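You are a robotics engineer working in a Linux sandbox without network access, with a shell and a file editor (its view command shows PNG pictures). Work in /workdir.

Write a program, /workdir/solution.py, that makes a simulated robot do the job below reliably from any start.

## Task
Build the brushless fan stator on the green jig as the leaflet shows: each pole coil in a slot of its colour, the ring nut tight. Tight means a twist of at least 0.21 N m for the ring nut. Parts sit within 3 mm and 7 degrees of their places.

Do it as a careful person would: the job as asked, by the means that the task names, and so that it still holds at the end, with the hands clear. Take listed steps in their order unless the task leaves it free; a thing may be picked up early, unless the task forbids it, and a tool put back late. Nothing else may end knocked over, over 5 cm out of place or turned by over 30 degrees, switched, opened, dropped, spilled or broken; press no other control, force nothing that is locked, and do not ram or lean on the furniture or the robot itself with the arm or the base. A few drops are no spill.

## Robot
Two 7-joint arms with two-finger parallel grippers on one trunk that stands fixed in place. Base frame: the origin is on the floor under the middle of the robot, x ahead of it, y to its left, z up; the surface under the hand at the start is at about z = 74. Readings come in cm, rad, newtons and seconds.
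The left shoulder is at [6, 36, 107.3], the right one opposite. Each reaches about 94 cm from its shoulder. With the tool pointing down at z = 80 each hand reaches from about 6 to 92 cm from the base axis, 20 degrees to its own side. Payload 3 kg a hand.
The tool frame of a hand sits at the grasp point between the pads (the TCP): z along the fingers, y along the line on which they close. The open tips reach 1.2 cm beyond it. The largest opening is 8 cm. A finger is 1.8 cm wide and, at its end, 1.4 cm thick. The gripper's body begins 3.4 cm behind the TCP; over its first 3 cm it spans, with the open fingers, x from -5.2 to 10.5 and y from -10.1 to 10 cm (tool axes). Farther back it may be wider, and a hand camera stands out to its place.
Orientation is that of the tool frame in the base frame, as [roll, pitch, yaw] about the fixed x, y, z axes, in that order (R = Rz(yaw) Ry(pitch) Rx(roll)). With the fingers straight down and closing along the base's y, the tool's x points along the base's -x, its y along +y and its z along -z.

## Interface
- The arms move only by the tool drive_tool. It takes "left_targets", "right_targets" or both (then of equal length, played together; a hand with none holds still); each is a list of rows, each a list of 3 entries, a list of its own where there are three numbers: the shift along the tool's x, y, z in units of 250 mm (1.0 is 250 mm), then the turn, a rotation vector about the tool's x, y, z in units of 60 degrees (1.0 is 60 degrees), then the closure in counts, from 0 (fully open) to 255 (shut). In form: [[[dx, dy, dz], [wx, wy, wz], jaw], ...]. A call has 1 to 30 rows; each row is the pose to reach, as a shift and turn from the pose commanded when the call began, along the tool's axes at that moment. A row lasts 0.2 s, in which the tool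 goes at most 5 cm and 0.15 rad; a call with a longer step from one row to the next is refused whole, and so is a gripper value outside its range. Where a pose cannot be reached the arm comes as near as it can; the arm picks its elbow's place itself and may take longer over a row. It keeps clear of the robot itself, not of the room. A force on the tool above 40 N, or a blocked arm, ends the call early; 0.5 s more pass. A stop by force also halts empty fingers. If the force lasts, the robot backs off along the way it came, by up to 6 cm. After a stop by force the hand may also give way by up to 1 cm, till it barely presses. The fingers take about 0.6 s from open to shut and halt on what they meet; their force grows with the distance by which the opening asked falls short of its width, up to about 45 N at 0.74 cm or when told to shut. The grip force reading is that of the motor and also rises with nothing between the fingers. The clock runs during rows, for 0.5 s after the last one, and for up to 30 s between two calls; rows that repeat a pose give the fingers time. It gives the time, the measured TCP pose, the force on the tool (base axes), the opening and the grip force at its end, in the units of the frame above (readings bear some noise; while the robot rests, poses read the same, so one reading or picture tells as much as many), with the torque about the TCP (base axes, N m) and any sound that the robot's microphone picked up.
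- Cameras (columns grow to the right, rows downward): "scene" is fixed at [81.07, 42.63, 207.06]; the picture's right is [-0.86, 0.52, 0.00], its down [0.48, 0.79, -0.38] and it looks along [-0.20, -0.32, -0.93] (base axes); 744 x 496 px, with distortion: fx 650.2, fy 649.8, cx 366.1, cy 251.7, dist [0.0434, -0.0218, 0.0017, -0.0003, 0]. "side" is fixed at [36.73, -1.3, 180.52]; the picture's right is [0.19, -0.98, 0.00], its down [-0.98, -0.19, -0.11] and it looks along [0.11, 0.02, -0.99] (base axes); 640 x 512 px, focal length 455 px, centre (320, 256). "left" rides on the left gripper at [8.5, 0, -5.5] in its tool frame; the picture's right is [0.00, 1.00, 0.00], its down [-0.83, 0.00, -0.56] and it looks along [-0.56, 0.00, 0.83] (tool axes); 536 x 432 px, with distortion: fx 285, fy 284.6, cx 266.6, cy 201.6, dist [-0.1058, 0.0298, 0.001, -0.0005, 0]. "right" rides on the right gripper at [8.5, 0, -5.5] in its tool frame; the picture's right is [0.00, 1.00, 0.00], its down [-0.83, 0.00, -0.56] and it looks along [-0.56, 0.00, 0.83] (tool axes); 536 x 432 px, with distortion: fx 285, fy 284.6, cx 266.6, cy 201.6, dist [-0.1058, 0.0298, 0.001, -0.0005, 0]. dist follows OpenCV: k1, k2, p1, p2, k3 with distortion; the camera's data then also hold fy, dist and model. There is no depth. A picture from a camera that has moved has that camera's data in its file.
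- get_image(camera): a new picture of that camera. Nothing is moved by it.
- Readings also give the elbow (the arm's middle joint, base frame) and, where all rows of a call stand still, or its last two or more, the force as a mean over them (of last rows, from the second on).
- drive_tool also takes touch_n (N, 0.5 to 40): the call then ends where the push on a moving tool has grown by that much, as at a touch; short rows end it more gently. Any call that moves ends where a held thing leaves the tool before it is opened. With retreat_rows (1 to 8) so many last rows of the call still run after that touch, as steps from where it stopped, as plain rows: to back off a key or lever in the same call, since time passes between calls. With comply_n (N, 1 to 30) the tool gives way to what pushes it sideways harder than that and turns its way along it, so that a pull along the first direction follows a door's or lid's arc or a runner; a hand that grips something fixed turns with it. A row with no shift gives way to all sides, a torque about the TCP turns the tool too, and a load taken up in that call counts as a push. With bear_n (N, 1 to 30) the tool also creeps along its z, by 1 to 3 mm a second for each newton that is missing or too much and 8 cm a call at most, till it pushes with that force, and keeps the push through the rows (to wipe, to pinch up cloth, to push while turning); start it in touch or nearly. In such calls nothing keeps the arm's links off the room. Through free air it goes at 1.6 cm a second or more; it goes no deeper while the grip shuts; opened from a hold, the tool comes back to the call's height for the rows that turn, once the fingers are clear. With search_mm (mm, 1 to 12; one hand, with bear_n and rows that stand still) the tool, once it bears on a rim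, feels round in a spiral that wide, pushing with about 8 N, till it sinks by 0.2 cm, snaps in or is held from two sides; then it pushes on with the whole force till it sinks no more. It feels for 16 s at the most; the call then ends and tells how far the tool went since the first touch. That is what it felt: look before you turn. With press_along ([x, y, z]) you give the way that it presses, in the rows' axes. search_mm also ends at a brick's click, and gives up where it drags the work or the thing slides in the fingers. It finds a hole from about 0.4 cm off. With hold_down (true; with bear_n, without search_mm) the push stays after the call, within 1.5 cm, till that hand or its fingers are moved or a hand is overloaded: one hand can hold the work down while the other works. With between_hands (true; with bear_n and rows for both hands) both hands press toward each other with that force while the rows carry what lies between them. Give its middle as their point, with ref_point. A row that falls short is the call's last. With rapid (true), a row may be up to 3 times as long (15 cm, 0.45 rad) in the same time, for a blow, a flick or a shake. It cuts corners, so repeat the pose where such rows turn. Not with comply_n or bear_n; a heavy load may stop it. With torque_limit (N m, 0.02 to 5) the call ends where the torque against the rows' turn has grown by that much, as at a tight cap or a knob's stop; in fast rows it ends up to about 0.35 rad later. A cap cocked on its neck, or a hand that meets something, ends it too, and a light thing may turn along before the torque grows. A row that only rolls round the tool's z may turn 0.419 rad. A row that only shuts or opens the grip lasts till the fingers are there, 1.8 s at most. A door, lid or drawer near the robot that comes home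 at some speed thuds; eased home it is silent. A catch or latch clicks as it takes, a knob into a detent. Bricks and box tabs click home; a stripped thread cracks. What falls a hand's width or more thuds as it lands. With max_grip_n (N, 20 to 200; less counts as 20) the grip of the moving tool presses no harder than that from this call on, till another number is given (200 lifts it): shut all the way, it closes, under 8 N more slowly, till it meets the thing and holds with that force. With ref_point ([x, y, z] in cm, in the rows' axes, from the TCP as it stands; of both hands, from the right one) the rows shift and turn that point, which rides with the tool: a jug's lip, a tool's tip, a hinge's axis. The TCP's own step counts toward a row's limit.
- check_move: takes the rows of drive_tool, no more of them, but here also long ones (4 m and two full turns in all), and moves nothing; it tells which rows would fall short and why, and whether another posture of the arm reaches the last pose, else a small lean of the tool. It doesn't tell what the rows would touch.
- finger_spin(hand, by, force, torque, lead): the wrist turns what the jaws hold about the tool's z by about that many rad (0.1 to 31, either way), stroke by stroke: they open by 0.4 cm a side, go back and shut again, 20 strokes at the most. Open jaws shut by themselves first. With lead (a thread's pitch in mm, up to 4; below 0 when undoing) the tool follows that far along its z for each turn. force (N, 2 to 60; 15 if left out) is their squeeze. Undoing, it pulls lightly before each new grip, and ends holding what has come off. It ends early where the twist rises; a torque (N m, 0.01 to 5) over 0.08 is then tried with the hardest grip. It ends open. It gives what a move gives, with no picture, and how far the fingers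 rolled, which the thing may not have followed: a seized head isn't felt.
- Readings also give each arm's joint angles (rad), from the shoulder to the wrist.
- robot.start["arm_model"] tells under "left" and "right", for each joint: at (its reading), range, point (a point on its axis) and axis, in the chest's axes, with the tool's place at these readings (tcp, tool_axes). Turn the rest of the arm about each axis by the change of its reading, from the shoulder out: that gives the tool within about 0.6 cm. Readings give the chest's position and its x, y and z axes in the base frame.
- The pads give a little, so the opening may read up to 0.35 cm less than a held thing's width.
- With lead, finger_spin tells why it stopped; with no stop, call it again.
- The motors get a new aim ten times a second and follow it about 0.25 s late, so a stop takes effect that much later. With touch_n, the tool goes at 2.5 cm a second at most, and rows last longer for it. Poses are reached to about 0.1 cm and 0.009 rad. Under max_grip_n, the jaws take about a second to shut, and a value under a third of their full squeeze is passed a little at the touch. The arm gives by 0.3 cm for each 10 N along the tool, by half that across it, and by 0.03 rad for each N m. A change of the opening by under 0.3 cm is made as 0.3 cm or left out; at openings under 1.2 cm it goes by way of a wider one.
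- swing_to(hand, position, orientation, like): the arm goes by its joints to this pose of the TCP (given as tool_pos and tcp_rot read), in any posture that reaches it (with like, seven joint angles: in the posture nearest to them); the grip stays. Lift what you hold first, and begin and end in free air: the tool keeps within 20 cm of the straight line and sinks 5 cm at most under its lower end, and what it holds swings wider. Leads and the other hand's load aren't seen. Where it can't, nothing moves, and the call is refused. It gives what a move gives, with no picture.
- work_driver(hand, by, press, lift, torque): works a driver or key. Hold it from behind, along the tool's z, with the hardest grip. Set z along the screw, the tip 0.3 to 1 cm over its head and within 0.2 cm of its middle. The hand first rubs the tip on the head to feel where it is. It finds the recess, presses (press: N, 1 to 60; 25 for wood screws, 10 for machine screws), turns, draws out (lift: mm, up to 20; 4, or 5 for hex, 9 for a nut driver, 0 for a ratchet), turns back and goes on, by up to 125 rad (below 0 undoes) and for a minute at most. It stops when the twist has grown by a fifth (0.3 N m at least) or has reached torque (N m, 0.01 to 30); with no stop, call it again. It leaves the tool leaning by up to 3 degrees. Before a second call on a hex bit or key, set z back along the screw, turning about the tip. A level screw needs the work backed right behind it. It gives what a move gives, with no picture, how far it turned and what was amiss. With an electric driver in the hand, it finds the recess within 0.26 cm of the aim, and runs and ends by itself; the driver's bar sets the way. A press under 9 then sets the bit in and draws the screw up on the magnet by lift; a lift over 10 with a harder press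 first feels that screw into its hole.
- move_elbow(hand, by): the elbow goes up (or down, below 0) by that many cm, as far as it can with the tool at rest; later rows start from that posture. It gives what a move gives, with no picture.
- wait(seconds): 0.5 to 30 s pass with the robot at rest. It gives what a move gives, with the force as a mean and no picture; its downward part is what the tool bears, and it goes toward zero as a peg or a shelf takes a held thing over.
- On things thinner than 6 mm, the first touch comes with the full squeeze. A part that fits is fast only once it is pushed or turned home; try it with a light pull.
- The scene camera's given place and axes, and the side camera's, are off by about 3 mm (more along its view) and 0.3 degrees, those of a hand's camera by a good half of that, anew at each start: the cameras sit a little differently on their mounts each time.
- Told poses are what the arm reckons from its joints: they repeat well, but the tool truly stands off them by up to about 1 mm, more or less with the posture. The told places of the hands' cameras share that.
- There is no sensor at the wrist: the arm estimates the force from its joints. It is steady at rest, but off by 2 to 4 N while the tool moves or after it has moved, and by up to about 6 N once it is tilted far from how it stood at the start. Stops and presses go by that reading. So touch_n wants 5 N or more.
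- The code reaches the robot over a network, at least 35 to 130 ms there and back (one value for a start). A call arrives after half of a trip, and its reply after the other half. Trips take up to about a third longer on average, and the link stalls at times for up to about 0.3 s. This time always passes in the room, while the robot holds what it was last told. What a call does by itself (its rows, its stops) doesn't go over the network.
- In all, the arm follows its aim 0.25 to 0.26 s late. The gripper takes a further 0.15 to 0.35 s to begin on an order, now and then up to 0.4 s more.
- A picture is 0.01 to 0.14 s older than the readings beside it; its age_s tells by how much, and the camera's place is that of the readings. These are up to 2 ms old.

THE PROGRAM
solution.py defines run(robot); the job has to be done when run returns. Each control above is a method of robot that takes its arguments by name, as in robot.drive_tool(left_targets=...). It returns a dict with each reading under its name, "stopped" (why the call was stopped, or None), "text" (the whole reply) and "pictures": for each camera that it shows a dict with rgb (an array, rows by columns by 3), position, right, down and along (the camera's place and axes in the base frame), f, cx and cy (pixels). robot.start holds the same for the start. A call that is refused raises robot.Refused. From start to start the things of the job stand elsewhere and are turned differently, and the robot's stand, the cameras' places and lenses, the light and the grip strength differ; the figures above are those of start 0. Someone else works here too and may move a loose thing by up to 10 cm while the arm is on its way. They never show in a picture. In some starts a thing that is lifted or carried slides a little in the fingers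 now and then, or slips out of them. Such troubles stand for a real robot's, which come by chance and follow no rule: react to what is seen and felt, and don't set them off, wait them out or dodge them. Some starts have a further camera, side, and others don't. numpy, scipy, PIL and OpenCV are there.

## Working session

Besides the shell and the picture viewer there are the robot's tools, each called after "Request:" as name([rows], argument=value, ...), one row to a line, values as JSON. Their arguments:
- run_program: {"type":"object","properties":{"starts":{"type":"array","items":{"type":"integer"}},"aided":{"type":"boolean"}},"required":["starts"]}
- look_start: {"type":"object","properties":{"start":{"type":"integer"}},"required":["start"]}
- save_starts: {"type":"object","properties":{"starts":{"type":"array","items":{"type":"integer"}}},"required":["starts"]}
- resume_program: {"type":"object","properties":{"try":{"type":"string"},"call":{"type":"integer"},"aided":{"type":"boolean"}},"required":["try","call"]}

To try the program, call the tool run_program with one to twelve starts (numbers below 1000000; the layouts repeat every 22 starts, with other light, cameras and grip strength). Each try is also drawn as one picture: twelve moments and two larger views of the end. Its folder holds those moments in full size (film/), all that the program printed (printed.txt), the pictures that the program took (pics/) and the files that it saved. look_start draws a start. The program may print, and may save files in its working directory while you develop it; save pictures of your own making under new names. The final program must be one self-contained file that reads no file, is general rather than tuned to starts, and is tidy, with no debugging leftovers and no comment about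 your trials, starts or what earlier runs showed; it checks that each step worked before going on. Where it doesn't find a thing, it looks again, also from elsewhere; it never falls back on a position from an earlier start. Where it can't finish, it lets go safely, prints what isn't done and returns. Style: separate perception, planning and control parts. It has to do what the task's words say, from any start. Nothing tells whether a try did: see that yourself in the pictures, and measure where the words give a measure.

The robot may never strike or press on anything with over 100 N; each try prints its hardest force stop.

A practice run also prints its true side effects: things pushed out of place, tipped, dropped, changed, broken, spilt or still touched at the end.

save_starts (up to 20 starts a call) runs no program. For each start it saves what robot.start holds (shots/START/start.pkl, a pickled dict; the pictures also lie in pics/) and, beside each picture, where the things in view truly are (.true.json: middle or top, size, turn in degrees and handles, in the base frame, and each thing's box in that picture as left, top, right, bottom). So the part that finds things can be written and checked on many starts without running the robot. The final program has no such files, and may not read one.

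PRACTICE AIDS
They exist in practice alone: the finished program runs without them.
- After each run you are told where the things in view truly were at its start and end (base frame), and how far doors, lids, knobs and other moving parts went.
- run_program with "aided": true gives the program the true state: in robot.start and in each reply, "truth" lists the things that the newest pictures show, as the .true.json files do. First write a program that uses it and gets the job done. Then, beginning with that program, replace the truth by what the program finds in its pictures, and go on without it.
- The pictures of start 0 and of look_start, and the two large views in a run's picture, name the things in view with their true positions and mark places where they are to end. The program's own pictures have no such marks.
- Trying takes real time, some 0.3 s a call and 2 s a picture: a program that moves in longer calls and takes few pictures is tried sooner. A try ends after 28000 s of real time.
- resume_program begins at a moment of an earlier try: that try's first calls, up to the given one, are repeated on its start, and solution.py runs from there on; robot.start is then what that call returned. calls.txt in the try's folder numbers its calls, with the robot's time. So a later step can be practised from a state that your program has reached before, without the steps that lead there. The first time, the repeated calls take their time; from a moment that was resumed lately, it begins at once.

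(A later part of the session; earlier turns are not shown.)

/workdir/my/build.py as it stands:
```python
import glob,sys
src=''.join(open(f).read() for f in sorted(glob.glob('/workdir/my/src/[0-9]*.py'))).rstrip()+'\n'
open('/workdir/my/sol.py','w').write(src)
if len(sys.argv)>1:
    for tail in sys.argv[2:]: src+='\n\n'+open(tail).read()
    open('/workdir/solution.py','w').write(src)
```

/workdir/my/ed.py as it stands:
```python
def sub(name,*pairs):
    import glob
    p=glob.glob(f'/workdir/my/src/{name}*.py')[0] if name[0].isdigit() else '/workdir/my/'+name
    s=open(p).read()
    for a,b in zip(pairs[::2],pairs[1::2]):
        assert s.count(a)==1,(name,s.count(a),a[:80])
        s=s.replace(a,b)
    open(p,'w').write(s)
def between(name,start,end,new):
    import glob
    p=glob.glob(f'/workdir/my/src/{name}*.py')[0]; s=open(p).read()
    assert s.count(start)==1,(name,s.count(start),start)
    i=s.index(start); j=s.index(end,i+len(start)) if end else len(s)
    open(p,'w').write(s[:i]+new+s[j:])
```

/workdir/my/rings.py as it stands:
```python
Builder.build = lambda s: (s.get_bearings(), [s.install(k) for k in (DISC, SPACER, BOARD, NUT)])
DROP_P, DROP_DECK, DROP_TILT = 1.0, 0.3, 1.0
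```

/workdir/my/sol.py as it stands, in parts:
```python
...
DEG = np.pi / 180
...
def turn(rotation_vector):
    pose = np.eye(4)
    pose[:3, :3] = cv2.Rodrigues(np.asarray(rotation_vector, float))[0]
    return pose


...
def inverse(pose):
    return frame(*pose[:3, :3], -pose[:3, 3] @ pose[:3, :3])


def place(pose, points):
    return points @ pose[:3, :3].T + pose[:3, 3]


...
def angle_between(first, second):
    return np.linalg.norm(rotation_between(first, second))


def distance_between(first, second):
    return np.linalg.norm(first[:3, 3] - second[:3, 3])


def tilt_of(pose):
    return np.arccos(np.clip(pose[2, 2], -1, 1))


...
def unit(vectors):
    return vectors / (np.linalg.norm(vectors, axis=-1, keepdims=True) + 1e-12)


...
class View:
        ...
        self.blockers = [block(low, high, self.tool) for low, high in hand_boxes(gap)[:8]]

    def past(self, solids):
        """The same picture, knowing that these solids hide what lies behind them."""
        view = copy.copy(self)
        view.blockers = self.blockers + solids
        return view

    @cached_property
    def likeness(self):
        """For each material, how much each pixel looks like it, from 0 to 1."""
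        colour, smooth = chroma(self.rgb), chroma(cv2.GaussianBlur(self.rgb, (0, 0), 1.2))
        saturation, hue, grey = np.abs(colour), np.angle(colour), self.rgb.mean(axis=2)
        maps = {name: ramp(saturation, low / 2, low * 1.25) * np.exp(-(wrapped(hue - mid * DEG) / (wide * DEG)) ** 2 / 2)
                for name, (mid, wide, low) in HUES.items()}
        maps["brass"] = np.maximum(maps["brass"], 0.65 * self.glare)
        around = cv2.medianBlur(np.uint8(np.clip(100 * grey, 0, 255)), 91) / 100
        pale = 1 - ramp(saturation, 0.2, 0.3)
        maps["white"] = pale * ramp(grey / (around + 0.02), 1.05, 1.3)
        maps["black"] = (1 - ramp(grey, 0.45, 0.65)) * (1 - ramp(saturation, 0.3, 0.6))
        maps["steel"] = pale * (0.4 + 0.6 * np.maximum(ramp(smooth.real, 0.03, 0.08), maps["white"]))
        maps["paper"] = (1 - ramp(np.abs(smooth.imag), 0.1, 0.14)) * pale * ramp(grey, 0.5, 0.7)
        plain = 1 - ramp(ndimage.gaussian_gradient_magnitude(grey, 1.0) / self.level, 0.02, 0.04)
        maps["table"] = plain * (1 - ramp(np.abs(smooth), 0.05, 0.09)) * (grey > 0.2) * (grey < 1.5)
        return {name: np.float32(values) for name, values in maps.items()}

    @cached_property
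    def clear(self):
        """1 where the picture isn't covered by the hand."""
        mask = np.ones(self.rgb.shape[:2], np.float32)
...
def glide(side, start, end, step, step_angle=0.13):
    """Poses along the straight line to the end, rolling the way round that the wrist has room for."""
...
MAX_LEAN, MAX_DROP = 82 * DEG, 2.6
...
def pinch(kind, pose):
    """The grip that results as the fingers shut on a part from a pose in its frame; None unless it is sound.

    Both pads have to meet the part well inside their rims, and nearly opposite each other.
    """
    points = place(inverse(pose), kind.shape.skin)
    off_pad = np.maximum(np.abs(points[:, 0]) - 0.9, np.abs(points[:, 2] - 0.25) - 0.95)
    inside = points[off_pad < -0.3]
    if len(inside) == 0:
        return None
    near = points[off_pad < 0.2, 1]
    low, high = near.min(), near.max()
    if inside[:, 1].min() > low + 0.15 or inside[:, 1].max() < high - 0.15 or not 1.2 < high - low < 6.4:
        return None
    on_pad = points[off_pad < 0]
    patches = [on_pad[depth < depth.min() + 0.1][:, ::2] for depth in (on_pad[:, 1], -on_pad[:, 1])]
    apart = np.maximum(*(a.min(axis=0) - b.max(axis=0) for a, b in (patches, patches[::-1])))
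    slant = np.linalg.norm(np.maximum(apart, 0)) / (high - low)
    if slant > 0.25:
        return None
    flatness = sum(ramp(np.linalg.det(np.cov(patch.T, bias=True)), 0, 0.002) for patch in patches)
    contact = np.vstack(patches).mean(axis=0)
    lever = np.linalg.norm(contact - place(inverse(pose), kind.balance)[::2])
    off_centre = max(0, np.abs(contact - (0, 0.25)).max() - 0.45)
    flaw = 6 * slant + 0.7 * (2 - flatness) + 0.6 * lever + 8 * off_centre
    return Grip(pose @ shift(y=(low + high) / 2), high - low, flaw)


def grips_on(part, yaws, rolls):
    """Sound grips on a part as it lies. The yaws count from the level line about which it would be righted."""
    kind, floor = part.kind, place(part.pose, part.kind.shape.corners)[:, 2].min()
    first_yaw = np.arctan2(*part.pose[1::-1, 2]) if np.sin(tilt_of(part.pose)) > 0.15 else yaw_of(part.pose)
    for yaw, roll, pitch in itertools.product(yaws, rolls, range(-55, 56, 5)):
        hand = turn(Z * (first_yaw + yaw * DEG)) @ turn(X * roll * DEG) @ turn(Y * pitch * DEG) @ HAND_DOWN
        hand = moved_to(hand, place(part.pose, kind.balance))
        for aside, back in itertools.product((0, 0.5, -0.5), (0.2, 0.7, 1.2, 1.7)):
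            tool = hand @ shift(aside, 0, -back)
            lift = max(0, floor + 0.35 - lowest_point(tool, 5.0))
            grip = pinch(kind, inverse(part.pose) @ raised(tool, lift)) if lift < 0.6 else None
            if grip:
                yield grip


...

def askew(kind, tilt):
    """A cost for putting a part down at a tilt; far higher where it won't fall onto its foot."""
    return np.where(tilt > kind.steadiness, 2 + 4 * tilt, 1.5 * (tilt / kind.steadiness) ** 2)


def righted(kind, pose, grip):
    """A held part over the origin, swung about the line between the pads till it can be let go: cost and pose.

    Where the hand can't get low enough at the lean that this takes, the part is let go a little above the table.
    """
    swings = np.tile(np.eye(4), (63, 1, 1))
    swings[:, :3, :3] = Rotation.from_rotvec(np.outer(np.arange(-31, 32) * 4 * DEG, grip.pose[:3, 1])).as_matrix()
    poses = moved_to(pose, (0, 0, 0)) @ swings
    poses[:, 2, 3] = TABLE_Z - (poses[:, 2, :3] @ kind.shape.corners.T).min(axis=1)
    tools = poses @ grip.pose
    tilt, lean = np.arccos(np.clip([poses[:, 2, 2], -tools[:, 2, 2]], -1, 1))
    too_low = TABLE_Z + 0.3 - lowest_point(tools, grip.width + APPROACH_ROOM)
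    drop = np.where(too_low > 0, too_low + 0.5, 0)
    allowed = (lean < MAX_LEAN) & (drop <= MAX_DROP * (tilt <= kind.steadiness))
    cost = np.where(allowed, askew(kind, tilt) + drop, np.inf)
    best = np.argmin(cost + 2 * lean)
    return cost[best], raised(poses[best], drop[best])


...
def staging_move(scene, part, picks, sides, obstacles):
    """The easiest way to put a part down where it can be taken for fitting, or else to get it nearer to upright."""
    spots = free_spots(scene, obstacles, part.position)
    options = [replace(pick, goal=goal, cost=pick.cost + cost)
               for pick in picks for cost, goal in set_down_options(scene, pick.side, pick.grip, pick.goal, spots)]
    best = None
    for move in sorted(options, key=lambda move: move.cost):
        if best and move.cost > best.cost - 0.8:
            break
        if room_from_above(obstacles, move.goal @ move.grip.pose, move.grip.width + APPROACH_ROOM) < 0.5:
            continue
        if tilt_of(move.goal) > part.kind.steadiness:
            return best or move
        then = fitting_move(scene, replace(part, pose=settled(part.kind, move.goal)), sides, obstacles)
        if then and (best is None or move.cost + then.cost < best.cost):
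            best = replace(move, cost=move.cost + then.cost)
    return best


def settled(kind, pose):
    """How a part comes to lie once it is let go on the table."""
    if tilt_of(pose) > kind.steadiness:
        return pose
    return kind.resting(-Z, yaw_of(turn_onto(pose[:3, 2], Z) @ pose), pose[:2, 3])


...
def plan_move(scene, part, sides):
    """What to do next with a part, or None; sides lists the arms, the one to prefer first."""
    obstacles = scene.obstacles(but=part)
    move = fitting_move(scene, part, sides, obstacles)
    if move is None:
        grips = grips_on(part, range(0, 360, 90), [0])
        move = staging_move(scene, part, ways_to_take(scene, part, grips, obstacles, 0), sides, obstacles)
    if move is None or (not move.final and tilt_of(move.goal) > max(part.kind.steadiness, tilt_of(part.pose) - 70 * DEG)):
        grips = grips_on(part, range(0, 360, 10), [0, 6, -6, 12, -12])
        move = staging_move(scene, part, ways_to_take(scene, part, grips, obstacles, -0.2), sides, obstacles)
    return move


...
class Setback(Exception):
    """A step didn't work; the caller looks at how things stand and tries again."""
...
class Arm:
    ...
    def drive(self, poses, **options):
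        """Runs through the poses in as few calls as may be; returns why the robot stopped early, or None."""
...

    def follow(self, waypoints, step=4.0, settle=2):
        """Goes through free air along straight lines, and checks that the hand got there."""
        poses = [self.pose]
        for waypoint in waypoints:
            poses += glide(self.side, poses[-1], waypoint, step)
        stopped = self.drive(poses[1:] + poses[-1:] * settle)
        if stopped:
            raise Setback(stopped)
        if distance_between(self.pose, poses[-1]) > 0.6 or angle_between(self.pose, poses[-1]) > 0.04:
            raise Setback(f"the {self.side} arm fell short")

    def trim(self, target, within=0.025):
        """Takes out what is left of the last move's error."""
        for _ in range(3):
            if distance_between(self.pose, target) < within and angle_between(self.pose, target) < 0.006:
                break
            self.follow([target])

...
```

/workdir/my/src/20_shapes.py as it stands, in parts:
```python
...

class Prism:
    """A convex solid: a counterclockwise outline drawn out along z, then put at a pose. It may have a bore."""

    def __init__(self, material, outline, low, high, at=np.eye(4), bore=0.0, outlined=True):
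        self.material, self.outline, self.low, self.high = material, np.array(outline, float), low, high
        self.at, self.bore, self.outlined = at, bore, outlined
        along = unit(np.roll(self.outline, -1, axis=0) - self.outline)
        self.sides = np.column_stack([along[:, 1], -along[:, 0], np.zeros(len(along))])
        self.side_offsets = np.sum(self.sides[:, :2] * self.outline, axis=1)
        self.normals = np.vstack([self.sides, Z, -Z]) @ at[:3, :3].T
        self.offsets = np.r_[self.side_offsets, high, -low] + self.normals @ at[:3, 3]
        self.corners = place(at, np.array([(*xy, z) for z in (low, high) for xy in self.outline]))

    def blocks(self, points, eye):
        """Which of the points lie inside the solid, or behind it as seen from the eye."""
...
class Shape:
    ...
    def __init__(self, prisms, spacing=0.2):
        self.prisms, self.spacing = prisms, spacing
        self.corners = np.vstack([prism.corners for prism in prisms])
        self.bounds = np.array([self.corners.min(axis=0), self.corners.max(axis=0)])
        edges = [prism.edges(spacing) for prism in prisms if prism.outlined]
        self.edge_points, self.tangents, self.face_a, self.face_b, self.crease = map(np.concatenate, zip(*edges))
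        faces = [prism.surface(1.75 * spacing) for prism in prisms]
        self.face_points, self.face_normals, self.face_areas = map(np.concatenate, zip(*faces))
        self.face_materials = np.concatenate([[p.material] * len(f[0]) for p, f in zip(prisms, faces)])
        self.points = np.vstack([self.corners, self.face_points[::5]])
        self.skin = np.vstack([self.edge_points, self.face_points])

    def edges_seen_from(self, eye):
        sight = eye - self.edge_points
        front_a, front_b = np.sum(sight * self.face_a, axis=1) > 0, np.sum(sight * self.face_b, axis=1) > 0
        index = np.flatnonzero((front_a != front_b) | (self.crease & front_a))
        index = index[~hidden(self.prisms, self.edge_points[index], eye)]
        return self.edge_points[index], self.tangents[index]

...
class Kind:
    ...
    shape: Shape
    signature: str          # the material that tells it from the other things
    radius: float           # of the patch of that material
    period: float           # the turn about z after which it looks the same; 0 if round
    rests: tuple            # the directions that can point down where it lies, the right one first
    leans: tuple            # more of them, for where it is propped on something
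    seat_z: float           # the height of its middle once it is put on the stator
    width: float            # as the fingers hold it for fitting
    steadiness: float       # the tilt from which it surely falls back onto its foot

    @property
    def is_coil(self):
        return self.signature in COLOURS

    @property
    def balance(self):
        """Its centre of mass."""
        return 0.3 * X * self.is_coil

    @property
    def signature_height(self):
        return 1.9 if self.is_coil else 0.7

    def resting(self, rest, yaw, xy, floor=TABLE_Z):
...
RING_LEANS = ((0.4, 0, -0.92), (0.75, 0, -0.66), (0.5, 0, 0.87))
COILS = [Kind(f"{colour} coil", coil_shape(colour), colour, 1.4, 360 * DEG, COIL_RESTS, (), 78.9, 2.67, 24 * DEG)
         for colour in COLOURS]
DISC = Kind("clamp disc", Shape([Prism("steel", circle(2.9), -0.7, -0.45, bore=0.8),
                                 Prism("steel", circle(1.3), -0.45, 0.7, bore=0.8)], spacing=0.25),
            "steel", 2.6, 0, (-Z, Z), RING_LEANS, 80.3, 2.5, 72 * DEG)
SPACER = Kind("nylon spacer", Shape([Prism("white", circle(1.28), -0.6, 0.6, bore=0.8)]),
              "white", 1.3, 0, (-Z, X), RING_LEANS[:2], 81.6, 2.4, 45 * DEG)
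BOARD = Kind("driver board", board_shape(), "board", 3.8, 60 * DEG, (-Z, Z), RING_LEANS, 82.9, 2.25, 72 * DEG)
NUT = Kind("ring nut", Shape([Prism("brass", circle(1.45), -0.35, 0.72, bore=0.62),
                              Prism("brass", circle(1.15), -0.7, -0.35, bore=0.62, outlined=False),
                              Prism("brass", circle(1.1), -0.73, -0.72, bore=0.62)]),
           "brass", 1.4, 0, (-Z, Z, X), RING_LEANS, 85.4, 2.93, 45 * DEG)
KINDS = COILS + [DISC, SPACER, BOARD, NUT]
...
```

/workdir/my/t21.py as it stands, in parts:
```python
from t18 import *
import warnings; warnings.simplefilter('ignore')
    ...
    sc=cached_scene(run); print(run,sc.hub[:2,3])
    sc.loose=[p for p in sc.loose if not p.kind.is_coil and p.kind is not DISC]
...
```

```bash
cd /workdir/runs; grep -v "^left\|^chest" $(ls -d 022*)/log.txt | cut -c1-300; grep -v "^  " /tmp/t21.txt | cut -c1-175
```

```text
t: 609.7
right_tool_pos: [70.58, -2.19, 86.35]
right_tcp_rot: [3.142, 0.002, -2.112]
right_wrist_force: [1.2, 1.3, 8.0]
right_mean force: [-0.95, 1.35, 7.6]
right_torque: [0.26, 0.15, -0.2]
right_finger_gap: 2.84
right_finger_force: 16.1
right_joint angles: [0.194, 0.841, 0.384, 1.405, -0.346, 0.96, -0.37]
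right_elbow: [33.49, -27.5, 122.59]
right joints allow a turn about the tool's z of: [2.967, -3.491]
the right tool went since the first touch: [-0.06, -0.04, -0.06]

every row is in reach
t: 613.4
right_tool_pos: [70.54, -2.32, 90.45]
right_tcp_rot: [3.134, -0.004, -2.112]
right_wrist_force: [-2.4, -0.5, 0.9]
right_mean force: [-2.05, -0.41, 0.63]
right_torque: [0.3, -0.22, -0.1]
right_finger_gap: 4.22
right_finger_force: 0.0
right_joint angles: [0.185, 0.784, 0.4, 1.396, -0.321, 1.035, -0.386]
right_elbow: [32.6, -27.8, 124.3]
right joints allow a turn about the tool's z of: [2.793, -3.491]
018_start15 [65.717 -2.079]
clamp disc (58.0 20.0 74.70|180 0 40) tilt 180 left stage (58.3 20.2 75.84|180 30 40) w5.8 f0.3 -> (51.1 19.6 79.07|180 -78 160) tilt 72 c10.2 1s
ring nut (58.0 20.0 74.72|180 0 40) tilt 180 left stage (57.8 20.5 75.55|180 0 110) w2.9 f0.4 -> (58.3 19.7 76.49|180 -56 140) tilt 124 c13.5 4s
ring nut (58.0 20.0 75.45|-40 90 0) tilt 90 left stage (58.5 20.4 76.06|180 10 40) w2.9 f0.1 -> (58.0 19.8 76.02|180 -50 100) tilt 30 c3.9 1s
019_start18 [ 70.043 -12.207]
clamp disc (71.0 -21.5 74.70|180 0 40) tilt 180 right stage (71.4 -22.0 75.84|180 30 -50) w5.8 f0.6 -> (52.4 -8.8 79.07|180 -78 -110) tilt 72 c11.6 1s
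ring nut (71.0 -21.5 74.72|180 0 40) tilt 180 right stage (71.1 -22.0 75.55|180 0 -80) w2.9 f0.4 -> (72.1 -33.6 76.48|180 -56 -110) tilt 124 c14.2 4s
ring nut (71.0 -21.5 75.45|-40 90 0) tilt 90 right stage (71.2 -21.5 76.18|174 -20 -118) w3.1 f1.2 -> (68.1 -28.5 76.68|173 32 -94) tilt 44 c9.6 15s
019_start16 [ 65.708 -16.771]
clamp disc (60.0 -30.0 74.70|180 0 40) tilt 180 right stage (59.9 -29.9 75.84|180 30 -50) w5.8 f0.4 -> (53.0 -35.8 79.07|180 -78 -170) tilt 72 c12.1 1s
ring nut (60.0 -30.0 74.72|180 0 40) tilt 180 right stage (59.5 -30.2 75.55|180 0 -160) w2.9 f0.4 -> (56.3 -30.3 76.49|180 -56 140) tilt 124 c13.7 4s
ring nut (60.0 -30.0 75.45|-40 90 0) tilt 90 right stage (60.2 -29.8 76.11|-180 -20 -140) w2.9 f0.1 -> (56.2 -30.3 75.91|180 28 -50) tilt 42 c4.4 1s
019_start19 [66.163  3.135]
clamp disc (78.0 -10.0 74.70|180 0 40) tilt 180 right stage (78.1 -9.9 75.99|180 15 -140) w5.8 f0.4 -> (64.4 -22.8 76.86|-180 -61 -110) tilt 104 c15.9 1s
ring nut (78.0 -10.0 74.72|180 0 40) tilt 180 right stage (78.0 -9.9 75.85|180 -40 -60) w2.9 f1.0 -> (66.5 -16.9 76.02|180 32 -60) tilt 108 c17.3 6s
ring nut (78.0 -10.0 75.45|-40 90 0) tilt 90 right stage (78.5 -9.8 76.65|-174 0 40) w2.9 f2.4 -> (66.5 -16.4 76.39|-170 -52 122) tilt 38 c12.4 14s
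017_start10 [75.864 -1.901]
clamp disc (66.0 10.0 74.70|180 0 40) tilt 180 left stage (66.3 10.2 75.84|180 30 40) w5.8 f0.3 -> (57.2 20.2 79.07|180 -78 -170) tilt 72 c13.9 1s
ring nut (66.0 10.0 74.72|180 0 40) tilt 180 left stage (65.9 10.5 75.55|180 0 100) w2.9 f0.4 -> (59.9 5.6 76.48|180 -56 70) tilt 124 c14.0 4s
ring nut (66.0 10.0 75.45|-40 90 0) tilt 90 left stage (66.5 10.4 76.06|180 10 40) w2.9 f0.1 -> (59.9 5.8 76.02|180 -50 70) tilt 30 c4.8 1s
blue coil (58.0 20.0 75.49|0 0 40) tilt 0 left final (58.3 20.2 76.39|180 0 -140) w2.7 f0.0 -> (69.5 0.1 79.80|-180 0 -150) tilt 0 c0.9 0s
blue coil (58.0 20.0 75.49|180 0 40) tilt 180 left stage (57.6 20.4 76.14|180 5 130) w4.0 f0.2 -> (58.3 19.7 77.14|180 -63 130) tilt 112 c12.9 12s
blue coil (58.0 20.0 75.99|-40 90 0) tilt 90 left stage (58.6 20.5 76.72|180 15 40) w2.7 f0.6 -> (58.4 20.1 76.85|-180 -57 -170) tilt 18 c5.9 1s
blue coil (58.0 20.0 76.00|40 -90 0) tilt 90 right stage (57.7 19.7 77.94|-180 15 -140) w4.6 f1.9 -> (59.1 18.7 76.68|-180 -57 130) tilt 18 c7.7 1s
blue coil (58.0 20.0 75.53|-90 -22 62) tilt 90 left stage (57.6 20.3 75.80|180 5 152) w4.3 f1.3 -> (50.1 22.1 77.52|180 -63 152) tilt 22 c7.5 1s
blue coil (58.0 20.0 76.08|-180 45 -140) tilt 135 left stage (58.4 20.4 76.89|180 15 40) w2.7 f0.6 -> (58.4 19.5 76.83|180 -61 130) tilt 59 c10.3 1s
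blue coil (58.0 20.0 75.69|180 -34 -140) tilt 146 right stage (57.2 19.3 76.88|-180 15 -140) w4.6 f1.8 -> (56.6 -14.8 77.35|-180 -65 130) tilt 66 c13.5 1s
blue coil (58.0 20.0 76.07|-137 0 40) tilt 137 left stage (58.0 20.0 76.26|180 10 130) w4.0 f0.0 -> (58.1 19.9 76.49|180 -58 130) tilt 69 c9.6 13s
blue coil (58.0 20.0 76.07|-43 0 40) tilt 43 left stage (58.0 20.0 76.27|180 5 130) w4.0 f0.0 -> (58.0 19.9 75.81|180 -31 100) tilt 7 c2.5 1s
ring nut (58.0 20.0 74.73|0 0 40) tilt 0 left final (58.0 20.0 75.73|180 0 115) w2.9 f0.0 -> (65.7 -2.1 86.40|180 0 105) tilt 0 c0.2 0s
ring nut (58.0 20.0 74.72|180 0 40) tilt 180 left stage (57.9 20.5 75.55|180 0 100) w2.9 f0.4 -> (58.3 19.7 76.48|-180 -56 130) tilt 124 c13.5 4s
ring nut (58.0 20.0 75.45|-40 90 0) tilt 90 left stage (58.5 20.4 76.06|180 10 40) w2.9 f0.1 -> (58.1 19.8 76.02|180 -50 130) tilt 30 c3.9 1s
nylon spacer (58.0 20.0 74.60|0 0 40) tilt 0 left final (58.0 20.0 75.60|180 0 115) w2.4 f0.0 -> (65.7 -2.1 82.60|180 0 105) tilt 0 c0.2 0s
nylon spacer (58.0 20.0 75.28|-40 90 0) tilt 90 left stage (58.5 20.4 75.89|180 10 40) w2.6 f0.1 -> (58.1 19.8 75.99|180 -50 130) tilt 30 c3.8 1s
clamp disc (58.0 20.0 74.70|0 0 40) tilt 0 left final (58.0 20.0 75.70|180 0 115) w2.5 f0.0 -> (65.7 -2.1 81.30|180 0 105) tilt 0 c0.2 0s
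clamp disc (58.0 20.0 74.70|180 0 40) tilt 180 left stage (58.2 20.3 75.84|180 30 60) w5.8 f0.4 -> (51.0 21.4 79.07|180 -78 150) tilt 72 c9.4 6s
driver board (58.0 20.0 74.70|0 0 40) tilt 0 left final (58.0 20.0 75.70|180 0 115) w2.2 f0.0 -> (65.7 -2.1 83.90|180 0 105) tilt 0 c0.2 0s
driver board (58.0 20.0 74.70|180 0 40) tilt 180 NONE 2s
red coil (85.5 0.7 75.49|0 0 -159) tilt 0 left stage (85.0 0.8 77.25|167 -24 -13) w3.8 f3.4 -> (58.3 -3.7 77.38|167 -21 -134) tilt 4 c11.2 12s
red coil (89.6 -6.0 75.49|0 0 -156) tilt 0 right stage (88.2 -6.6 76.71|-180 30 -156) w4.6 f2.6 -> (69.1 -16.8 77.02|180 22 -36) tilt 8 c10.4 1s
red coil (91.6 -3.9 75.49|0 0 -81) tilt 0 NONE 9s
```

```bash
cd /workdir/my; cat > p6.py <<'E'
from ed import *
sub('20','''        self.corners = place(at, np.array([(*xy, z) for z in (low, high) for xy in self.outline]))
''','''        self.corners = place(at, np.array([(*xy, z) for z in (low, high) for xy in self.outline]))
        self.volume = (cv2.contourArea(np.float32(self.outline)) - np.pi * bore ** 2) * (high - low)
''','''        self.bounds = np.array([self.corners.min(axis=0), self.corners.max(axis=0)])
''','''        self.bounds = np.array([self.corners.min(axis=0), self.corners.max(axis=0)])
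        self.balance = np.average([p.corners.mean(axis=0) for p in prisms], axis=0, weights=[p.volume for p in prisms])
''','''    def edges_seen_from(self, eye):
''','''    @cached_property
    def resting_tilts(self):
        """For each of DIRECTIONS: if the thing is let go with about that side down, the worst tilt it may rest at."""
        down, levers = DIRECTIONS.data, self.corners - self.balance
        for _ in range(200):
            down = unit(down - 0.02 * levers[np.argmax(down @ levers.T, axis=1)])
        return np.arccos(-down[:, 2])[DIRECTIONS.query(DIRECTIONS.data, k=15)[1]].max(axis=1)

    def resting_tilt(self, pose):
        """The same for a pose, or for an array of them."""
        return self.resting_tilts[DIRECTIONS.query(-pose[..., 2, :3])[1]]

    def edges_seen_from(self, eye):
''','''class Prism:
''','''def sphere(count):
    """Unit vectors spread evenly over all directions."""
    z, angle = np.linspace(-1, 1, count), np.arange(count) * np.pi * (3 - np.sqrt(5))
    return np.column_stack([np.sqrt(1 - z ** 2) * np.cos(angle), np.sqrt(1 - z ** 2) * np.sin(angle), z])


DIRECTIONS = cKDTree(sphere(4000))


class Prism:
''','''    steadiness: float       # the tilt from which it surely falls back onto its foot
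''','',', 24 * DEG)',')','2.5, 72 * DEG)','2.5)','2.4, 45 * DEG)','2.4)','2.25, 72 * DEG)','2.25)','2.93, 45 * DEG)','2.93)',
'''    @property
    def balance(self):
        """Its centre of mass."""
        return 0.3 * X * self.is_coil

''','')
sub('60','place(inverse(pose), kind.balance)','place(inverse(pose), kind.shape.balance)','place(part.pose, kind.balance)','place(part.pose, kind.shape.balance)')
between('60','def askew','def righted','''def ends_upright(kind, pose):
    return kind.shape.resting_tilt(pose) < 8 * DEG


''')
sub('60','''    allowed = (lean < MAX_LEAN) & (drop <= MAX_DROP * (tilt <= kind.steadiness))
    cost = np.where(allowed, askew(kind, tilt) + drop, np.inf)
''','''    rest, upright = kind.shape.resting_tilt(poses), ends_upright(kind, poses)
    cost = 3 * ~upright + 4 * rest + 2.5 * np.abs(tilt - rest) + drop
    cost[(lean > MAX_LEAN) | (drop > MAX_DROP * upright)] = np.inf
''','if tilt_of(move.goal) > part.kind.steadiness:','if not ends_upright(part.kind, move.goal):','if tilt_of(pose) > kind.steadiness:','if not ends_upright(kind, pose):',
'''    if move is None or (not move.final and tilt_of(move.goal) > max(part.kind.steadiness, tilt_of(part.pose) - 70 * DEG)):
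''','''    if move is None or part.kind.shape.resting_tilt(move.goal) > max(8 * DEG, tilt_of(part.pose) - 60 * DEG):
''')
between('70','    def follow(','    def trim','''    def follow(self, waypoints, step=4.0, settle=2):
        """Goes through free air along straight lines, and checks that the hand got there."""
        for way in (waypoints, waypoints[-1:]):
            poses = [self.pose]
            for waypoint in way:
                poses += glide(self.side, poses[-1], waypoint, step)
            stopped = self.drive(poses[1:] + poses[-1:] * settle)
            miss = max(distance_between(self.pose, poses[-1]), 15 * angle_between(self.pose, poses[-1]))
            if stopped or miss > 2:
                break
            if miss < 0.6:
                return
        raise Setback(stopped or f"the {self.side} arm fell short")

''')
E
python3 p6.py; python3 build.py; cat > t26.py <<'E'
from t18 import *
for K in (COILS[0],DISC,SPACER,BOARD,NUT):
    t=time.time(); r=np.degrees(K.shape.resting_tilts); print(K.name,K.shape.balance,'%.1fs'%(time.time()-t))
    for ax in ((X,Y,-Y) if K.is_coil else (X,)):
        print('   ',' '.join('%.0f'%np.degrees(K.shape.resting_tilt(turn(ax*a*DEG))) for a in range(0,181,6)))
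E
python3 t26.py; python3 t21.py | grep -v "^  " | cut -c1-170 | head -12; python3 t18.py 2>/dev/null | cut -c1-170 | head -10
```

```text
red coil [ 0.383 -0.     0.092] 0.1s
    2 2 2 2 2 2 2 2 2 91 92 92 91 91 91 91 91 91 91 180 180 180 180 180 180 180 180 180 180 180 180
    2 2 2 2 2 57 57 57 57 57 91 91 91 91 91 91 91 91 124 125 125 125 125 178 180 180 180 180 180 180 180
    2 2 2 2 2 2 2 2 2 2 2 2 91 91 91 91 180 180 180 180 180 180 180 180 180 180 180 180 180 180 180
clamp disc [-0.    -0.    -0.307] 0.1s
    3 3 3 3 3 3 3 3 3 3 3 3 3 180 180 180 180 180 180 180 180 180 180 180 180 180 180 180 180 180 180
nylon spacer [-0. -0. -0.] 0.1s
    1 1 1 1 1 1 1 1 1 1 89 91 90 90 91 91 91 91 91 180 180 180 180 180 180 180 180 180 180 180 180
driver board [-0.     0.    -0.439] 0.1s
    5 5 5 5 5 5 5 5 5 5 5 5 5 5 180 180 180 180 180 180 180 180 180 180 180 180 180 180 180 180 180
ring nut [-0.    -0.     0.074] 0.1s
    1 1 1 1 1 1 1 1 1 1 1 1 90 90 90 90 90 90 90 180 180 180 180 180 180 180 180 180 180 180 180
018_start15 [65.717 -2.079]
clamp disc (58.0 20.0 74.70|180 0 40) tilt 180 left stage (58.3 20.2 75.84|180 30 40) w5.8 f0.2 -> (51.1 19.6 79.07|180 -78 160) tilt 72 c11.8 1s
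ring nut (58.0 20.0 74.72|180 0 40) tilt 180 left stage (58.0 19.9 75.85|180 -40 130) w2.9 f1.1 -> (58.8 20.7 76.02|180 32 40) tilt 108 c14.5 1s
ring nut (58.0 20.0 75.45|-40 90 0) tilt 90 left stage (58.6 20.5 75.94|180 20 40) w2.9 f0.1 -> (58.0 19.8 75.93|180 -52 100) tilt 18 c4.5 1s
019_start18 [ 70.043 -12.207]
clamp disc (71.0 -21.5 74.70|180 0 40) tilt 180 right stage (71.5 -22.1 75.84|180 30 -50) w5.8 f1.1 -> (52.4 -8.8 78.68|180 -74 -110) tilt 76 c13.0 1s
ring nut (71.0 -21.5 74.72|180 0 40) tilt 180 right stage (70.9 -21.4 75.82|180 25 -50) w2.9 f1.1 -> (72.4 -33.0 75.79|180 -47 -110) tilt 108 c17.4 1s
ring nut (71.0 -21.5 75.45|-40 90 0) tilt 90 right stage (71.1 -21.5 76.15|180 0 -100) w2.9 f1.6 -> (68.2 -28.3 76.09|180 32 -70) tilt 66 c7.4 14s
019_start16 [ 65.708 -16.771]
clamp disc (60.0 -30.0 74.70|180 0 40) tilt 180 right stage (59.9 -29.9 75.86|180 30 -50) w5.8 f0.2 -> (56.7 -30.8 78.68|180 -74 130) tilt 76 c12.9 1s
ring nut (60.0 -30.0 74.72|180 0 40) tilt 180 right stage (59.9 -29.9 75.82|180 25 -50) w2.9 f1.1 -> (56.7 -30.8 75.79|180 -47 130) tilt 108 c15.6 1s
ring nut (60.0 -30.0 75.45|-40 90 0) tilt 90 right stage (60.6 -29.5 76.00|180 -15 -140) w2.9 f0.1 -> (55.9 -29.9 76.21|180 33 -50) tilt 42 c4.9 1s
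blue coil (58.0 20.0 75.49|0 0 40) tilt 0 left final (58.3 20.2 76.39|180 0 -140) w2.7 f0.0 -> (69.5 0.1 79.80|-180 0 -150) tilt 0 c0.9 0s
blue coil (58.0 20.0 75.49|180 0 40) tilt 180 left stage (57.9 20.2 76.58|180 10 130) w4.0 f0.3 -> (58.6 19.3 76.92|180 -62 130) tilt 108 c13.4 1s
blue coil (58.0 20.0 75.99|-40 90 0) tilt 90 left stage (58.5 20.5 76.21|180 10 40) w2.7 f0.5 -> (57.9 20.0 76.66|-180 -58 -170) tilt 22 c5.8 1s
blue coil (58.0 20.0 76.00|40 -90 0) tilt 90 left stage (57.9 19.9 78.08|-180 0 -140) w4.6 f1.8 -> (59.1 18.7 76.81|-180 -60 130) tilt 30 c6.7 1s
blue coil (58.0 20.0 75.53|-90 -22 62) tilt 90 left stage (58.4 19.9 75.88|180 0 152) w4.3 f1.4 -> (58.4 19.6 76.01|180 -52 122) tilt 38 c6.2 1s
blue coil (58.0 20.0 76.08|-180 45 -140) tilt 135 left stage (58.5 20.4 76.59|180 -45 -140) w2.6 f0.6 -> (58.1 20.4 76.77|180 35 70) tilt 55 c11.8 1s
blue coil (58.0 20.0 75.69|180 -34 -140) tilt 146 right stage (57.1 19.3 76.85|-180 15 -140) w4.6 f1.8 -> (56.7 -14.8 78.17|-180 -69 130) tilt 62 c11.3 1s
blue coil (58.0 20.0 76.07|-137 0 40) tilt 137 left stage (57.6 20.5 76.60|180 10 130) w4.0 f0.2 -> (50.5 21.8 79.07|180 -78 160) tilt 49 c9.4 1s
blue coil (58.0 20.0 76.07|-43 0 40) tilt 43 left stage (57.9 20.1 76.33|180 5 130) w4.0 f0.0 -> (58.0 19.9 75.81|180 -35 100) tilt 3 c2.8 1s
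ring nut (58.0 20.0 74.73|0 0 40) tilt 0 left final (58.0 20.0 75.73|180 0 115) w2.9 f0.0 -> (65.7 -2.1 86.40|180 0 105) tilt 0 c0.2 1s
```

```bash
cd /workdir/my; python3 - <<'E'
from ed import *
sub('20','k=15)','k=24)'); sub('60','2.5 * np.abs(tilt - rest)','3.5 * np.abs(tilt - rest)')
E
python3 build.py; python3 t21.py | grep -v "^  " | cut -c1-170 | head -12; python3 t18.py 2>/dev/null | cut -c1-170 | head -9;  python3 build.py run log.py drop.py rings.py
```

```text
018_start15 [65.717 -2.079]
clamp disc (58.0 20.0 74.70|180 0 40) tilt 180 left stage (58.3 20.2 75.84|180 30 40) w5.8 f0.2 -> (51.1 19.6 79.07|180 -78 160) tilt 72 c13.0 1s
ring nut (58.0 20.0 74.72|180 0 40) tilt 180 left stage (58.1 19.8 75.81|180 -50 130) w2.9 f1.1 -> (58.8 20.7 75.96|180 30 40) tilt 100 c14.7 1s
ring nut (58.0 20.0 75.45|-40 90 0) tilt 90 left stage (58.7 20.6 75.84|180 30 40) w2.9 f0.1 -> (58.0 19.8 75.82|180 -50 100) tilt 10 c4.6 1s
019_start18 [ 70.043 -12.207]
clamp disc (71.0 -21.5 74.70|180 0 40) tilt 180 right stage (71.5 -22.1 75.84|180 30 -50) w5.8 f1.1 -> (52.5 -8.8 79.07|180 -78 -110) tilt 72 c14.8 1s
ring nut (71.0 -21.5 74.72|180 0 40) tilt 180 right stage (71.2 -21.8 75.84|180 30 -50) w2.9 f2.3 -> (72.4 -33.0 76.10|180 -50 -110) tilt 100 c17.5 0s
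ring nut (71.0 -21.5 75.45|-40 90 0) tilt 90 right stage (71.1 -21.5 76.15|-180 0 -110) w3.0 f2.1 -> (68.1 -28.3 76.07|180 32 -80) tilt 63 c8.8 15s
019_start16 [ 65.708 -16.771]
clamp disc (60.0 -30.0 74.70|180 0 40) tilt 180 right stage (59.9 -29.9 75.86|180 30 -50) w5.8 f0.2 -> (53.1 -35.8 79.07|180 -78 -170) tilt 72 c14.8 1s
ring nut (60.0 -30.0 74.72|180 0 40) tilt 180 right stage (60.1 -30.1 75.83|-180 -45 130) w2.9 f1.1 -> (56.7 -30.8 75.99|180 31 -50) tilt 104 c16.2 0s
ring nut (60.0 -30.0 75.45|-40 90 0) tilt 90 right stage (60.6 -29.5 76.00|180 -15 -140) w2.9 f0.1 -> (55.9 -29.9 76.21|180 33 -50) tilt 42 c5.6 1s
blue coil (58.0 20.0 75.49|0 0 40) tilt 0 left final (58.3 20.2 76.39|180 0 -140) w2.7 f0.0 -> (69.5 0.1 79.80|-180 0 -150) tilt 0 c0.9 0s
blue coil (58.0 20.0 75.49|180 0 40) tilt 180 left stage (57.9 20.2 76.58|180 10 130) w4.0 f0.3 -> (58.6 19.3 76.92|180 -62 130) tilt 108 c13.7 1s
blue coil (58.0 20.0 75.99|-40 90 0) tilt 90 left stage (58.3 20.3 76.77|180 15 40) w2.7 f0.5 -> (58.6 20.1 76.49|-180 -57 -170) tilt 18 c6.1 1s
blue coil (58.0 20.0 76.00|40 -90 0) tilt 90 right stage (57.6 19.7 78.03|-180 15 -140) w4.6 f1.9 -> (59.1 18.7 76.80|-180 -57 130) tilt 18 c8.0 1s
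blue coil (58.0 20.0 75.53|-90 -22 62) tilt 90 left stage (58.0 20.1 75.88|180 0 152) w4.3 f1.1 -> (50.3 22.0 76.36|180 -56 152) tilt 34 c6.8 1s
blue coil (58.0 20.0 76.08|-180 45 -140) tilt 135 left stage (58.5 20.4 76.59|180 -45 -140) w2.6 f0.6 -> (58.1 20.4 76.77|180 35 70) tilt 55 c11.8 1s
blue coil (58.0 20.0 75.69|180 -34 -140) tilt 146 right stage (57.1 19.3 76.85|-180 15 -140) w4.6 f1.8 -> (56.7 -14.8 78.17|-180 -69 130) tilt 62 c12.4 1s
blue coil (58.0 20.0 76.07|-137 0 40) tilt 137 left stage (57.6 20.4 76.64|-174 10 141) w4.2 f0.2 -> (50.4 21.7 78.84|-159 -73 120) tilt 55 c9.8 15s
blue coil (58.0 20.0 76.07|-43 0 40) tilt 43 left stage (57.9 20.1 76.33|180 5 130) w4.0 f0.0 -> (58.0 19.9 75.81|180 -35 100) tilt 3 c2.8 1s
```

Request:
run_program(starts=[16,20,21], aided=true)

```text
start 16: the program ran to its end; ended at 346 s after 175 calls; force stops 0; side effects: none; picture: runs/023_start16/film.png
truly, at the start (base frame, cm): red pole coil middle [77.7, -25.8, 75.5], turned 91.0 degrees; yellow pole coil middle [47.7, -19.7, 75.5], turned 32.0 degrees; blue pole coil middle [60.5, -7.7, 75.5], turned 4.0 degrees; red pole coil middle [70.1, 4.3, 75.5], turned 161.0 degrees; yellow pole coil middle [51.2, 9.5, 75.5], turned 150.0 degrees; blue pole coil middle [51.2, -4.8, 75.5], turned 177.0 degrees; clamp disc middle [50.9, -41.2, 74.7], turned -107.0 degrees; nylon spacer middle [66.3, -27.6, 74.6], turned -75.0 degrees; driver board middle [74.5, -38.2, 74.7], turned 164.0 degrees; ring nut middle [71.2, -6.3, 74.7], turned -142.0 degrees; spares box lid flap middle [44.7, 16.9, 74.1], turned to 0.0 degrees (shut 90.0, open 0.0); spares box lid middle [44.7, 26.5, 74.1], turned to 0.0 degrees (shut 90.0, open 0.0); spares box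 right lid wing middle [34.2, 26.2, 74.1], turned to 0.0 degrees (shut 90.0, open 0.0); spares box left lid wing middle [55.2, 26.2, 74.1], turned to 0.0 degrees (shut 90.0, open 0.0); stator hub middle [65.7, -17.0, 80.0], turned -90.0 degrees; top cover middle [61.9, -62.5, 76.0], turned -90.0 degrees
truly, at the end (base frame, cm): red pole coil middle [77.7, -25.8, 75.5], turned 91.0 degrees; yellow pole coil middle [47.7, -19.7, 75.5], turned 32.0 degrees; blue pole coil middle [60.5, -7.7, 75.5], turned 4.0 degrees; red pole coil middle [70.1, 4.3, 75.5], turned 161.0 degrees; yellow pole coil middle [51.2, 9.5, 75.5], turned 150.0 degrees; blue pole coil middle [51.2, -4.8, 75.5], turned 177.0 degrees; clamp disc middle [65.7, -17.0, 80.3], turned -106.0 degrees; nylon spacer middle [65.7, -17.0, 81.6], turned 0.0 degrees; driver board middle [65.7, -17.0, 82.9], turned 151.0 degrees; ring nut middle [65.7, -17.0, 85.4], turned -56.0 degrees; leaflet middle [76.6, 49.0, 87.3], turned -90.0 degrees; top cover middle [61.9, -62.5, 76.0], turned -90.0 degrees; rotor ring middle [76.7, -54.5, 74.8], turned -90.0 degrees; spares box left side middle [56.3, 47.2, 74.1], turned to 0.0 degrees (shut 90.0, open 0.0); wound fan stator middle [76.7, -70.5, 82.5], turned -90.0 degrees; spares box left back ear middle [56.2, 36.6, 74.1], turned to 0.0 degrees (shut 90.0, open 0.0)
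truly, parts that move: spares box lid flap turns from 90 (shut) to 0 (open) degrees: 0 at the start, 0 to 0 on the way, 0 at the end; spares box lid turns from 90 (shut) to 0 (open) degrees: 0 at the start, 0 to 0 on the way, 0 at the end; spares box right lid wing turns from 90 (shut) to 0 (open) degrees: 0 at the start, 0 to 0 on the way, 0 at the end; spares box left lid wing turns from 90 (shut) to 0 (open) degrees: 0 at the start, 0 to 0 on the way, 0 at the end; spares box back wall turns from 90 (shut) to 0 (open) degrees: -0 at the start, -0 to -0 on the way, -0 at the end; spares box left back ear turns from 90 (shut) to 0 (open) degrees: 0 at the start, 0 to 0 on the way, 0 at the end; spares box left side turns from 90 (shut) to 0 (open) degrees: 0 at the start, 0 to 0 on the way, 0 at the end; spares box left front ear turns from 90 (shut) to 0 (open) degrees: -0 at the start, -0 to -0 on the way, -0 at the end
Setback with the clamp disc: dropped on purpose
Setback with the nylon spacer: dropped on purpose
Setback with the driver board: dropped on purpose
Setback with the ring nut: dropped on purpose
The stator is built and its ring nut is tight.

start 20: the program ran to its end; ended at 355 s after 193 calls; force stops 0; side effects: none; picture: runs/023_start20/film.png
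truly, at the start (base frame, cm): red pole coil middle [51.0, -8.9, 75.5], turned -124.0 degrees; yellow pole coil middle [67.6, 6.6, 75.5], turned -6.0 degrees; blue pole coil middle [66.5, 24.2, 75.5], turned 1.0 degrees; red pole coil middle [61.3, 8.3, 75.5], turned -90.0 degrees; yellow pole coil middle [71.8, 15.5, 75.5], turned -111.0 degrees; blue pole coil middle [50.7, 12.8, 75.5], turned -163.0 degrees; clamp disc middle [80.2, 10.2, 74.7], turned -14.0 degrees; nylon spacer middle [57.2, -26.2, 74.6], turned -6.0 degrees; driver board middle [79.4, -20.9, 74.7], turned -106.0 degrees; ring nut middle [80.4, -9.0, 74.7], turned -72.0 degrees; spares box lid flap middle [49.7, 31.9, 74.1], turned to 0.0 degrees (shut 90.0, open 0.0); top cover middle [66.9, -47.5, 76.0], turned -90.0 degrees; spares box left lid wing middle [60.3, 41.2, 74.1], turned to 0.0 degrees (shut 90.0, open 0.0); spares box lid middle [49.7, 41.5, 74.1], turned to 0.0 degrees (shut 90.0, open 0.0); stator hub middle [70.7, -2.0, 80.0], turned -90.0 degrees; rotor ring middle [81.7, -39.5, 74.8], turned -90.0 degrees
truly, at the end (base frame, cm): red pole coil middle [51.0, -8.9, 75.5], turned -124.0 degrees; yellow pole coil middle [67.6, 6.6, 75.5], turned -6.0 degrees; blue pole coil middle [66.5, 24.2, 75.5], turned 1.0 degrees; red pole coil middle [61.3, 8.3, 75.5], turned -90.0 degrees; yellow pole coil middle [71.8, 15.5, 75.5], turned -111.0 degrees; blue pole coil middle [50.7, 12.8, 75.5], turned -163.0 degrees; clamp disc middle [70.7, -2.0, 80.3], turned -41.0 degrees; nylon spacer middle [70.7, -2.0, 81.6], turned -34.0 degrees; driver board middle [70.7, -2.0, 82.9], turned -90.0 degrees; ring nut middle [70.7, -2.0, 85.4], turned -47.0 degrees; top cover middle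 [66.9, -47.5, 76.0], turned -90.0 degrees; leaflet middle [81.6, 64.0, 87.3], turned -90.0 degrees; spares box left back ear middle [61.3, 51.6, 74.1], turned to 0.0 degrees (shut 90.0, open 0.0); wound fan stator middle [81.7, -55.5, 82.5], turned -90.0 degrees; spares box left side middle [61.3, 62.2, 74.1], turned to 0.0 degrees (shut 90.0, open 0.0); bottom cover middle [69.1, -68.0, 77.1], turned -90.0 degrees
truly, parts that move: spares box lid flap turns from 90 (shut) to 0 (open) degrees: 0 at the start, 0 to 0 on the way, 0 at the end; spares box left lid wing turns from 90 (shut) to 0 (open) degrees: 0 at the start, 0 to 0 on the way, 0 at the end; spares box lid turns from 90 (shut) to 0 (open) degrees: 0 at the start, 0 to 0 on the way, 0 at the end; spares box right lid wing turns from 90 (shut) to 0 (open) degrees: 0 at the start, 0 to 0 on the way, 0 at the end; spares box left back ear turns from 90 (shut) to 0 (open) degrees: 0 at the start, 0 to 0 on the way, 0 at the end; spares box left side turns from 90 (shut) to 0 (open) degrees: 0 at the start, 0 to 0 on the way, 0 at the end; spares box back wall turns from 90 (shut) to 0 (open) degrees: -0 at the start, -0 to -0 on the way, -0 at the end
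Setback with the clamp disc: dropped on purpose
Setback with the nylon spacer: dropped on purpose
Setback with the driver board: dropped on purpose
Setback with the ring nut: dropped on purpose
Setback with the ring nut: the fingers didn't get hold of it
The stator is built and its ring nut is tight.

start 21: the program ran to its end; ended at 1442 s after 585 calls; force stops 0; side effects: none; picture: runs/023_start21/film.png
truly, at the start (base frame, cm): red pole coil middle [75.0, 8.7, 75.5], turned -55.0 degrees; yellow pole coil middle [59.3, 14.5, 75.5], turned 80.0 degrees; blue pole coil middle [65.2, 2.6, 75.5], turned 124.0 degrees; red pole coil middle [64.9, -16.0, 75.5], turned 42.0 degrees; yellow pole coil middle [66.7, 18.5, 75.5], turned 137.0 degrees; blue pole coil middle [57.3, -2.9, 75.5], turned 162.0 degrees; clamp disc middle [70.5, -26.7, 74.7], turned -72.0 degrees; nylon spacer middle [68.4, -40.7, 74.6], turned 22.0 degrees; driver board middle [82.6, -27.1, 74.7], turned 51.0 degrees; ring nut middle [62.6, -30.2, 74.7], turned 170.0 degrees; spares box lid flap middle [54.7, 26.9, 74.1], turned to 0.0 degrees (shut 90.0, open 0.0); spares box lid middle [54.7, 36.5, 74.1], turned to 0.0 degrees (shut 90.0, open 0.0); spares box left lid wing middle [65.2, 36.2, 74.1], turned to 0.0 degrees (shut 90.0, open 0.0); stator hub middle [75.7, -7.0, 80.0], turned -90.0 degrees; spares box right lid wing middle [44.2, 36.2, 74.1], turned to 0.0 degrees (shut 90.0, open 0.0); spares box back wall middle [54.7, 46.6, 74.1], turned to -0.0 degrees (shut 90.0, open 0.0)
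truly, at the end (base frame, cm): red pole coil middle [75.0, 8.7, 75.5], turned -55.0 degrees; yellow pole coil middle [59.3, 14.5, 75.5], turned 80.0 degrees; blue pole coil middle [65.2, 2.6, 75.5], turned 124.0 degrees; red pole coil middle [64.9, -16.0, 75.5], turned 42.0 degrees; yellow pole coil middle [66.7, 18.5, 75.5], turned 137.0 degrees; blue pole coil middle [57.3, -2.9, 75.5], turned 162.0 degrees; clamp disc middle [75.7, -7.0, 80.3], turned -84.0 degrees; nylon spacer middle [75.7, -7.0, 81.6], turned 40.0 degrees; driver board middle [84.5, -19.5, 74.7], turned 30.0 degrees; ring nut middle [62.6, -30.2, 74.7], turned 170.0 degrees; top cover middle [71.9, -52.5, 76.0], turned -90.0 degrees; leaflet middle [86.6, 59.0, 87.3], turned -90.0 degrees; spares box left side middle [66.3, 57.2, 74.1], turned to 0.0 degrees (shut 90.0, open 0.0); spares box left back ear middle [66.2, 46.6, 74.1], turned to 0.0 degrees (shut 90.0, open 0.0); spares box middle [54.7, 57.2, 74.1], turned 180.0 degrees; spares box back wall middle [54.7, 46.6, 74.1], turned to -0.0 degrees (shut 90.0, open 0.0)
truly, parts that move: spares box lid flap turns from 90 (shut) to 0 (open) degrees: 0 at the start, 0 to 0 on the way, 0 at the end; spares box lid turns from 90 (shut) to 0 (open) degrees: 0 at the start, 0 to 0 on the way, 0 at the end; spares box left lid wing turns from 90 (shut) to 0 (open) degrees: 0 at the start, 0 to 0 on the way, 0 at the end; spares box right lid wing turns from 90 (shut) to 0 (open) degrees: 0 at the start, 0 to 0 on the way, 0 at the end; spares box back wall turns from 90 (shut) to 0 (open) degrees: -0 at the start, -0 to -0 on the way, -0 at the end; spares box left back ear turns from 90 (shut) to 0 (open) degrees: 0 at the start, 0 to 0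 on the way, 0 at the end; spares box left side turns from 90 (shut) to 0 (open) degrees: 0 at the start, 0 to 0 on the way, 0 at the end
Setback with the clamp disc: dropped on purpose
Setback with the nylon spacer: dropped on purpose
Setback with the nylon spacer: no free way for the hand
Setback with the driver board: dropped on purpose
Stopped: no driver board was found that the hand can take. Not done: fit the yellow coil, fit the yellow coil, fit the blue coil, fit the blue coil, fit the clamp disc, fit the nylon spacer, fit the driver board, fit the ring nut, tighten the ring nut.
```

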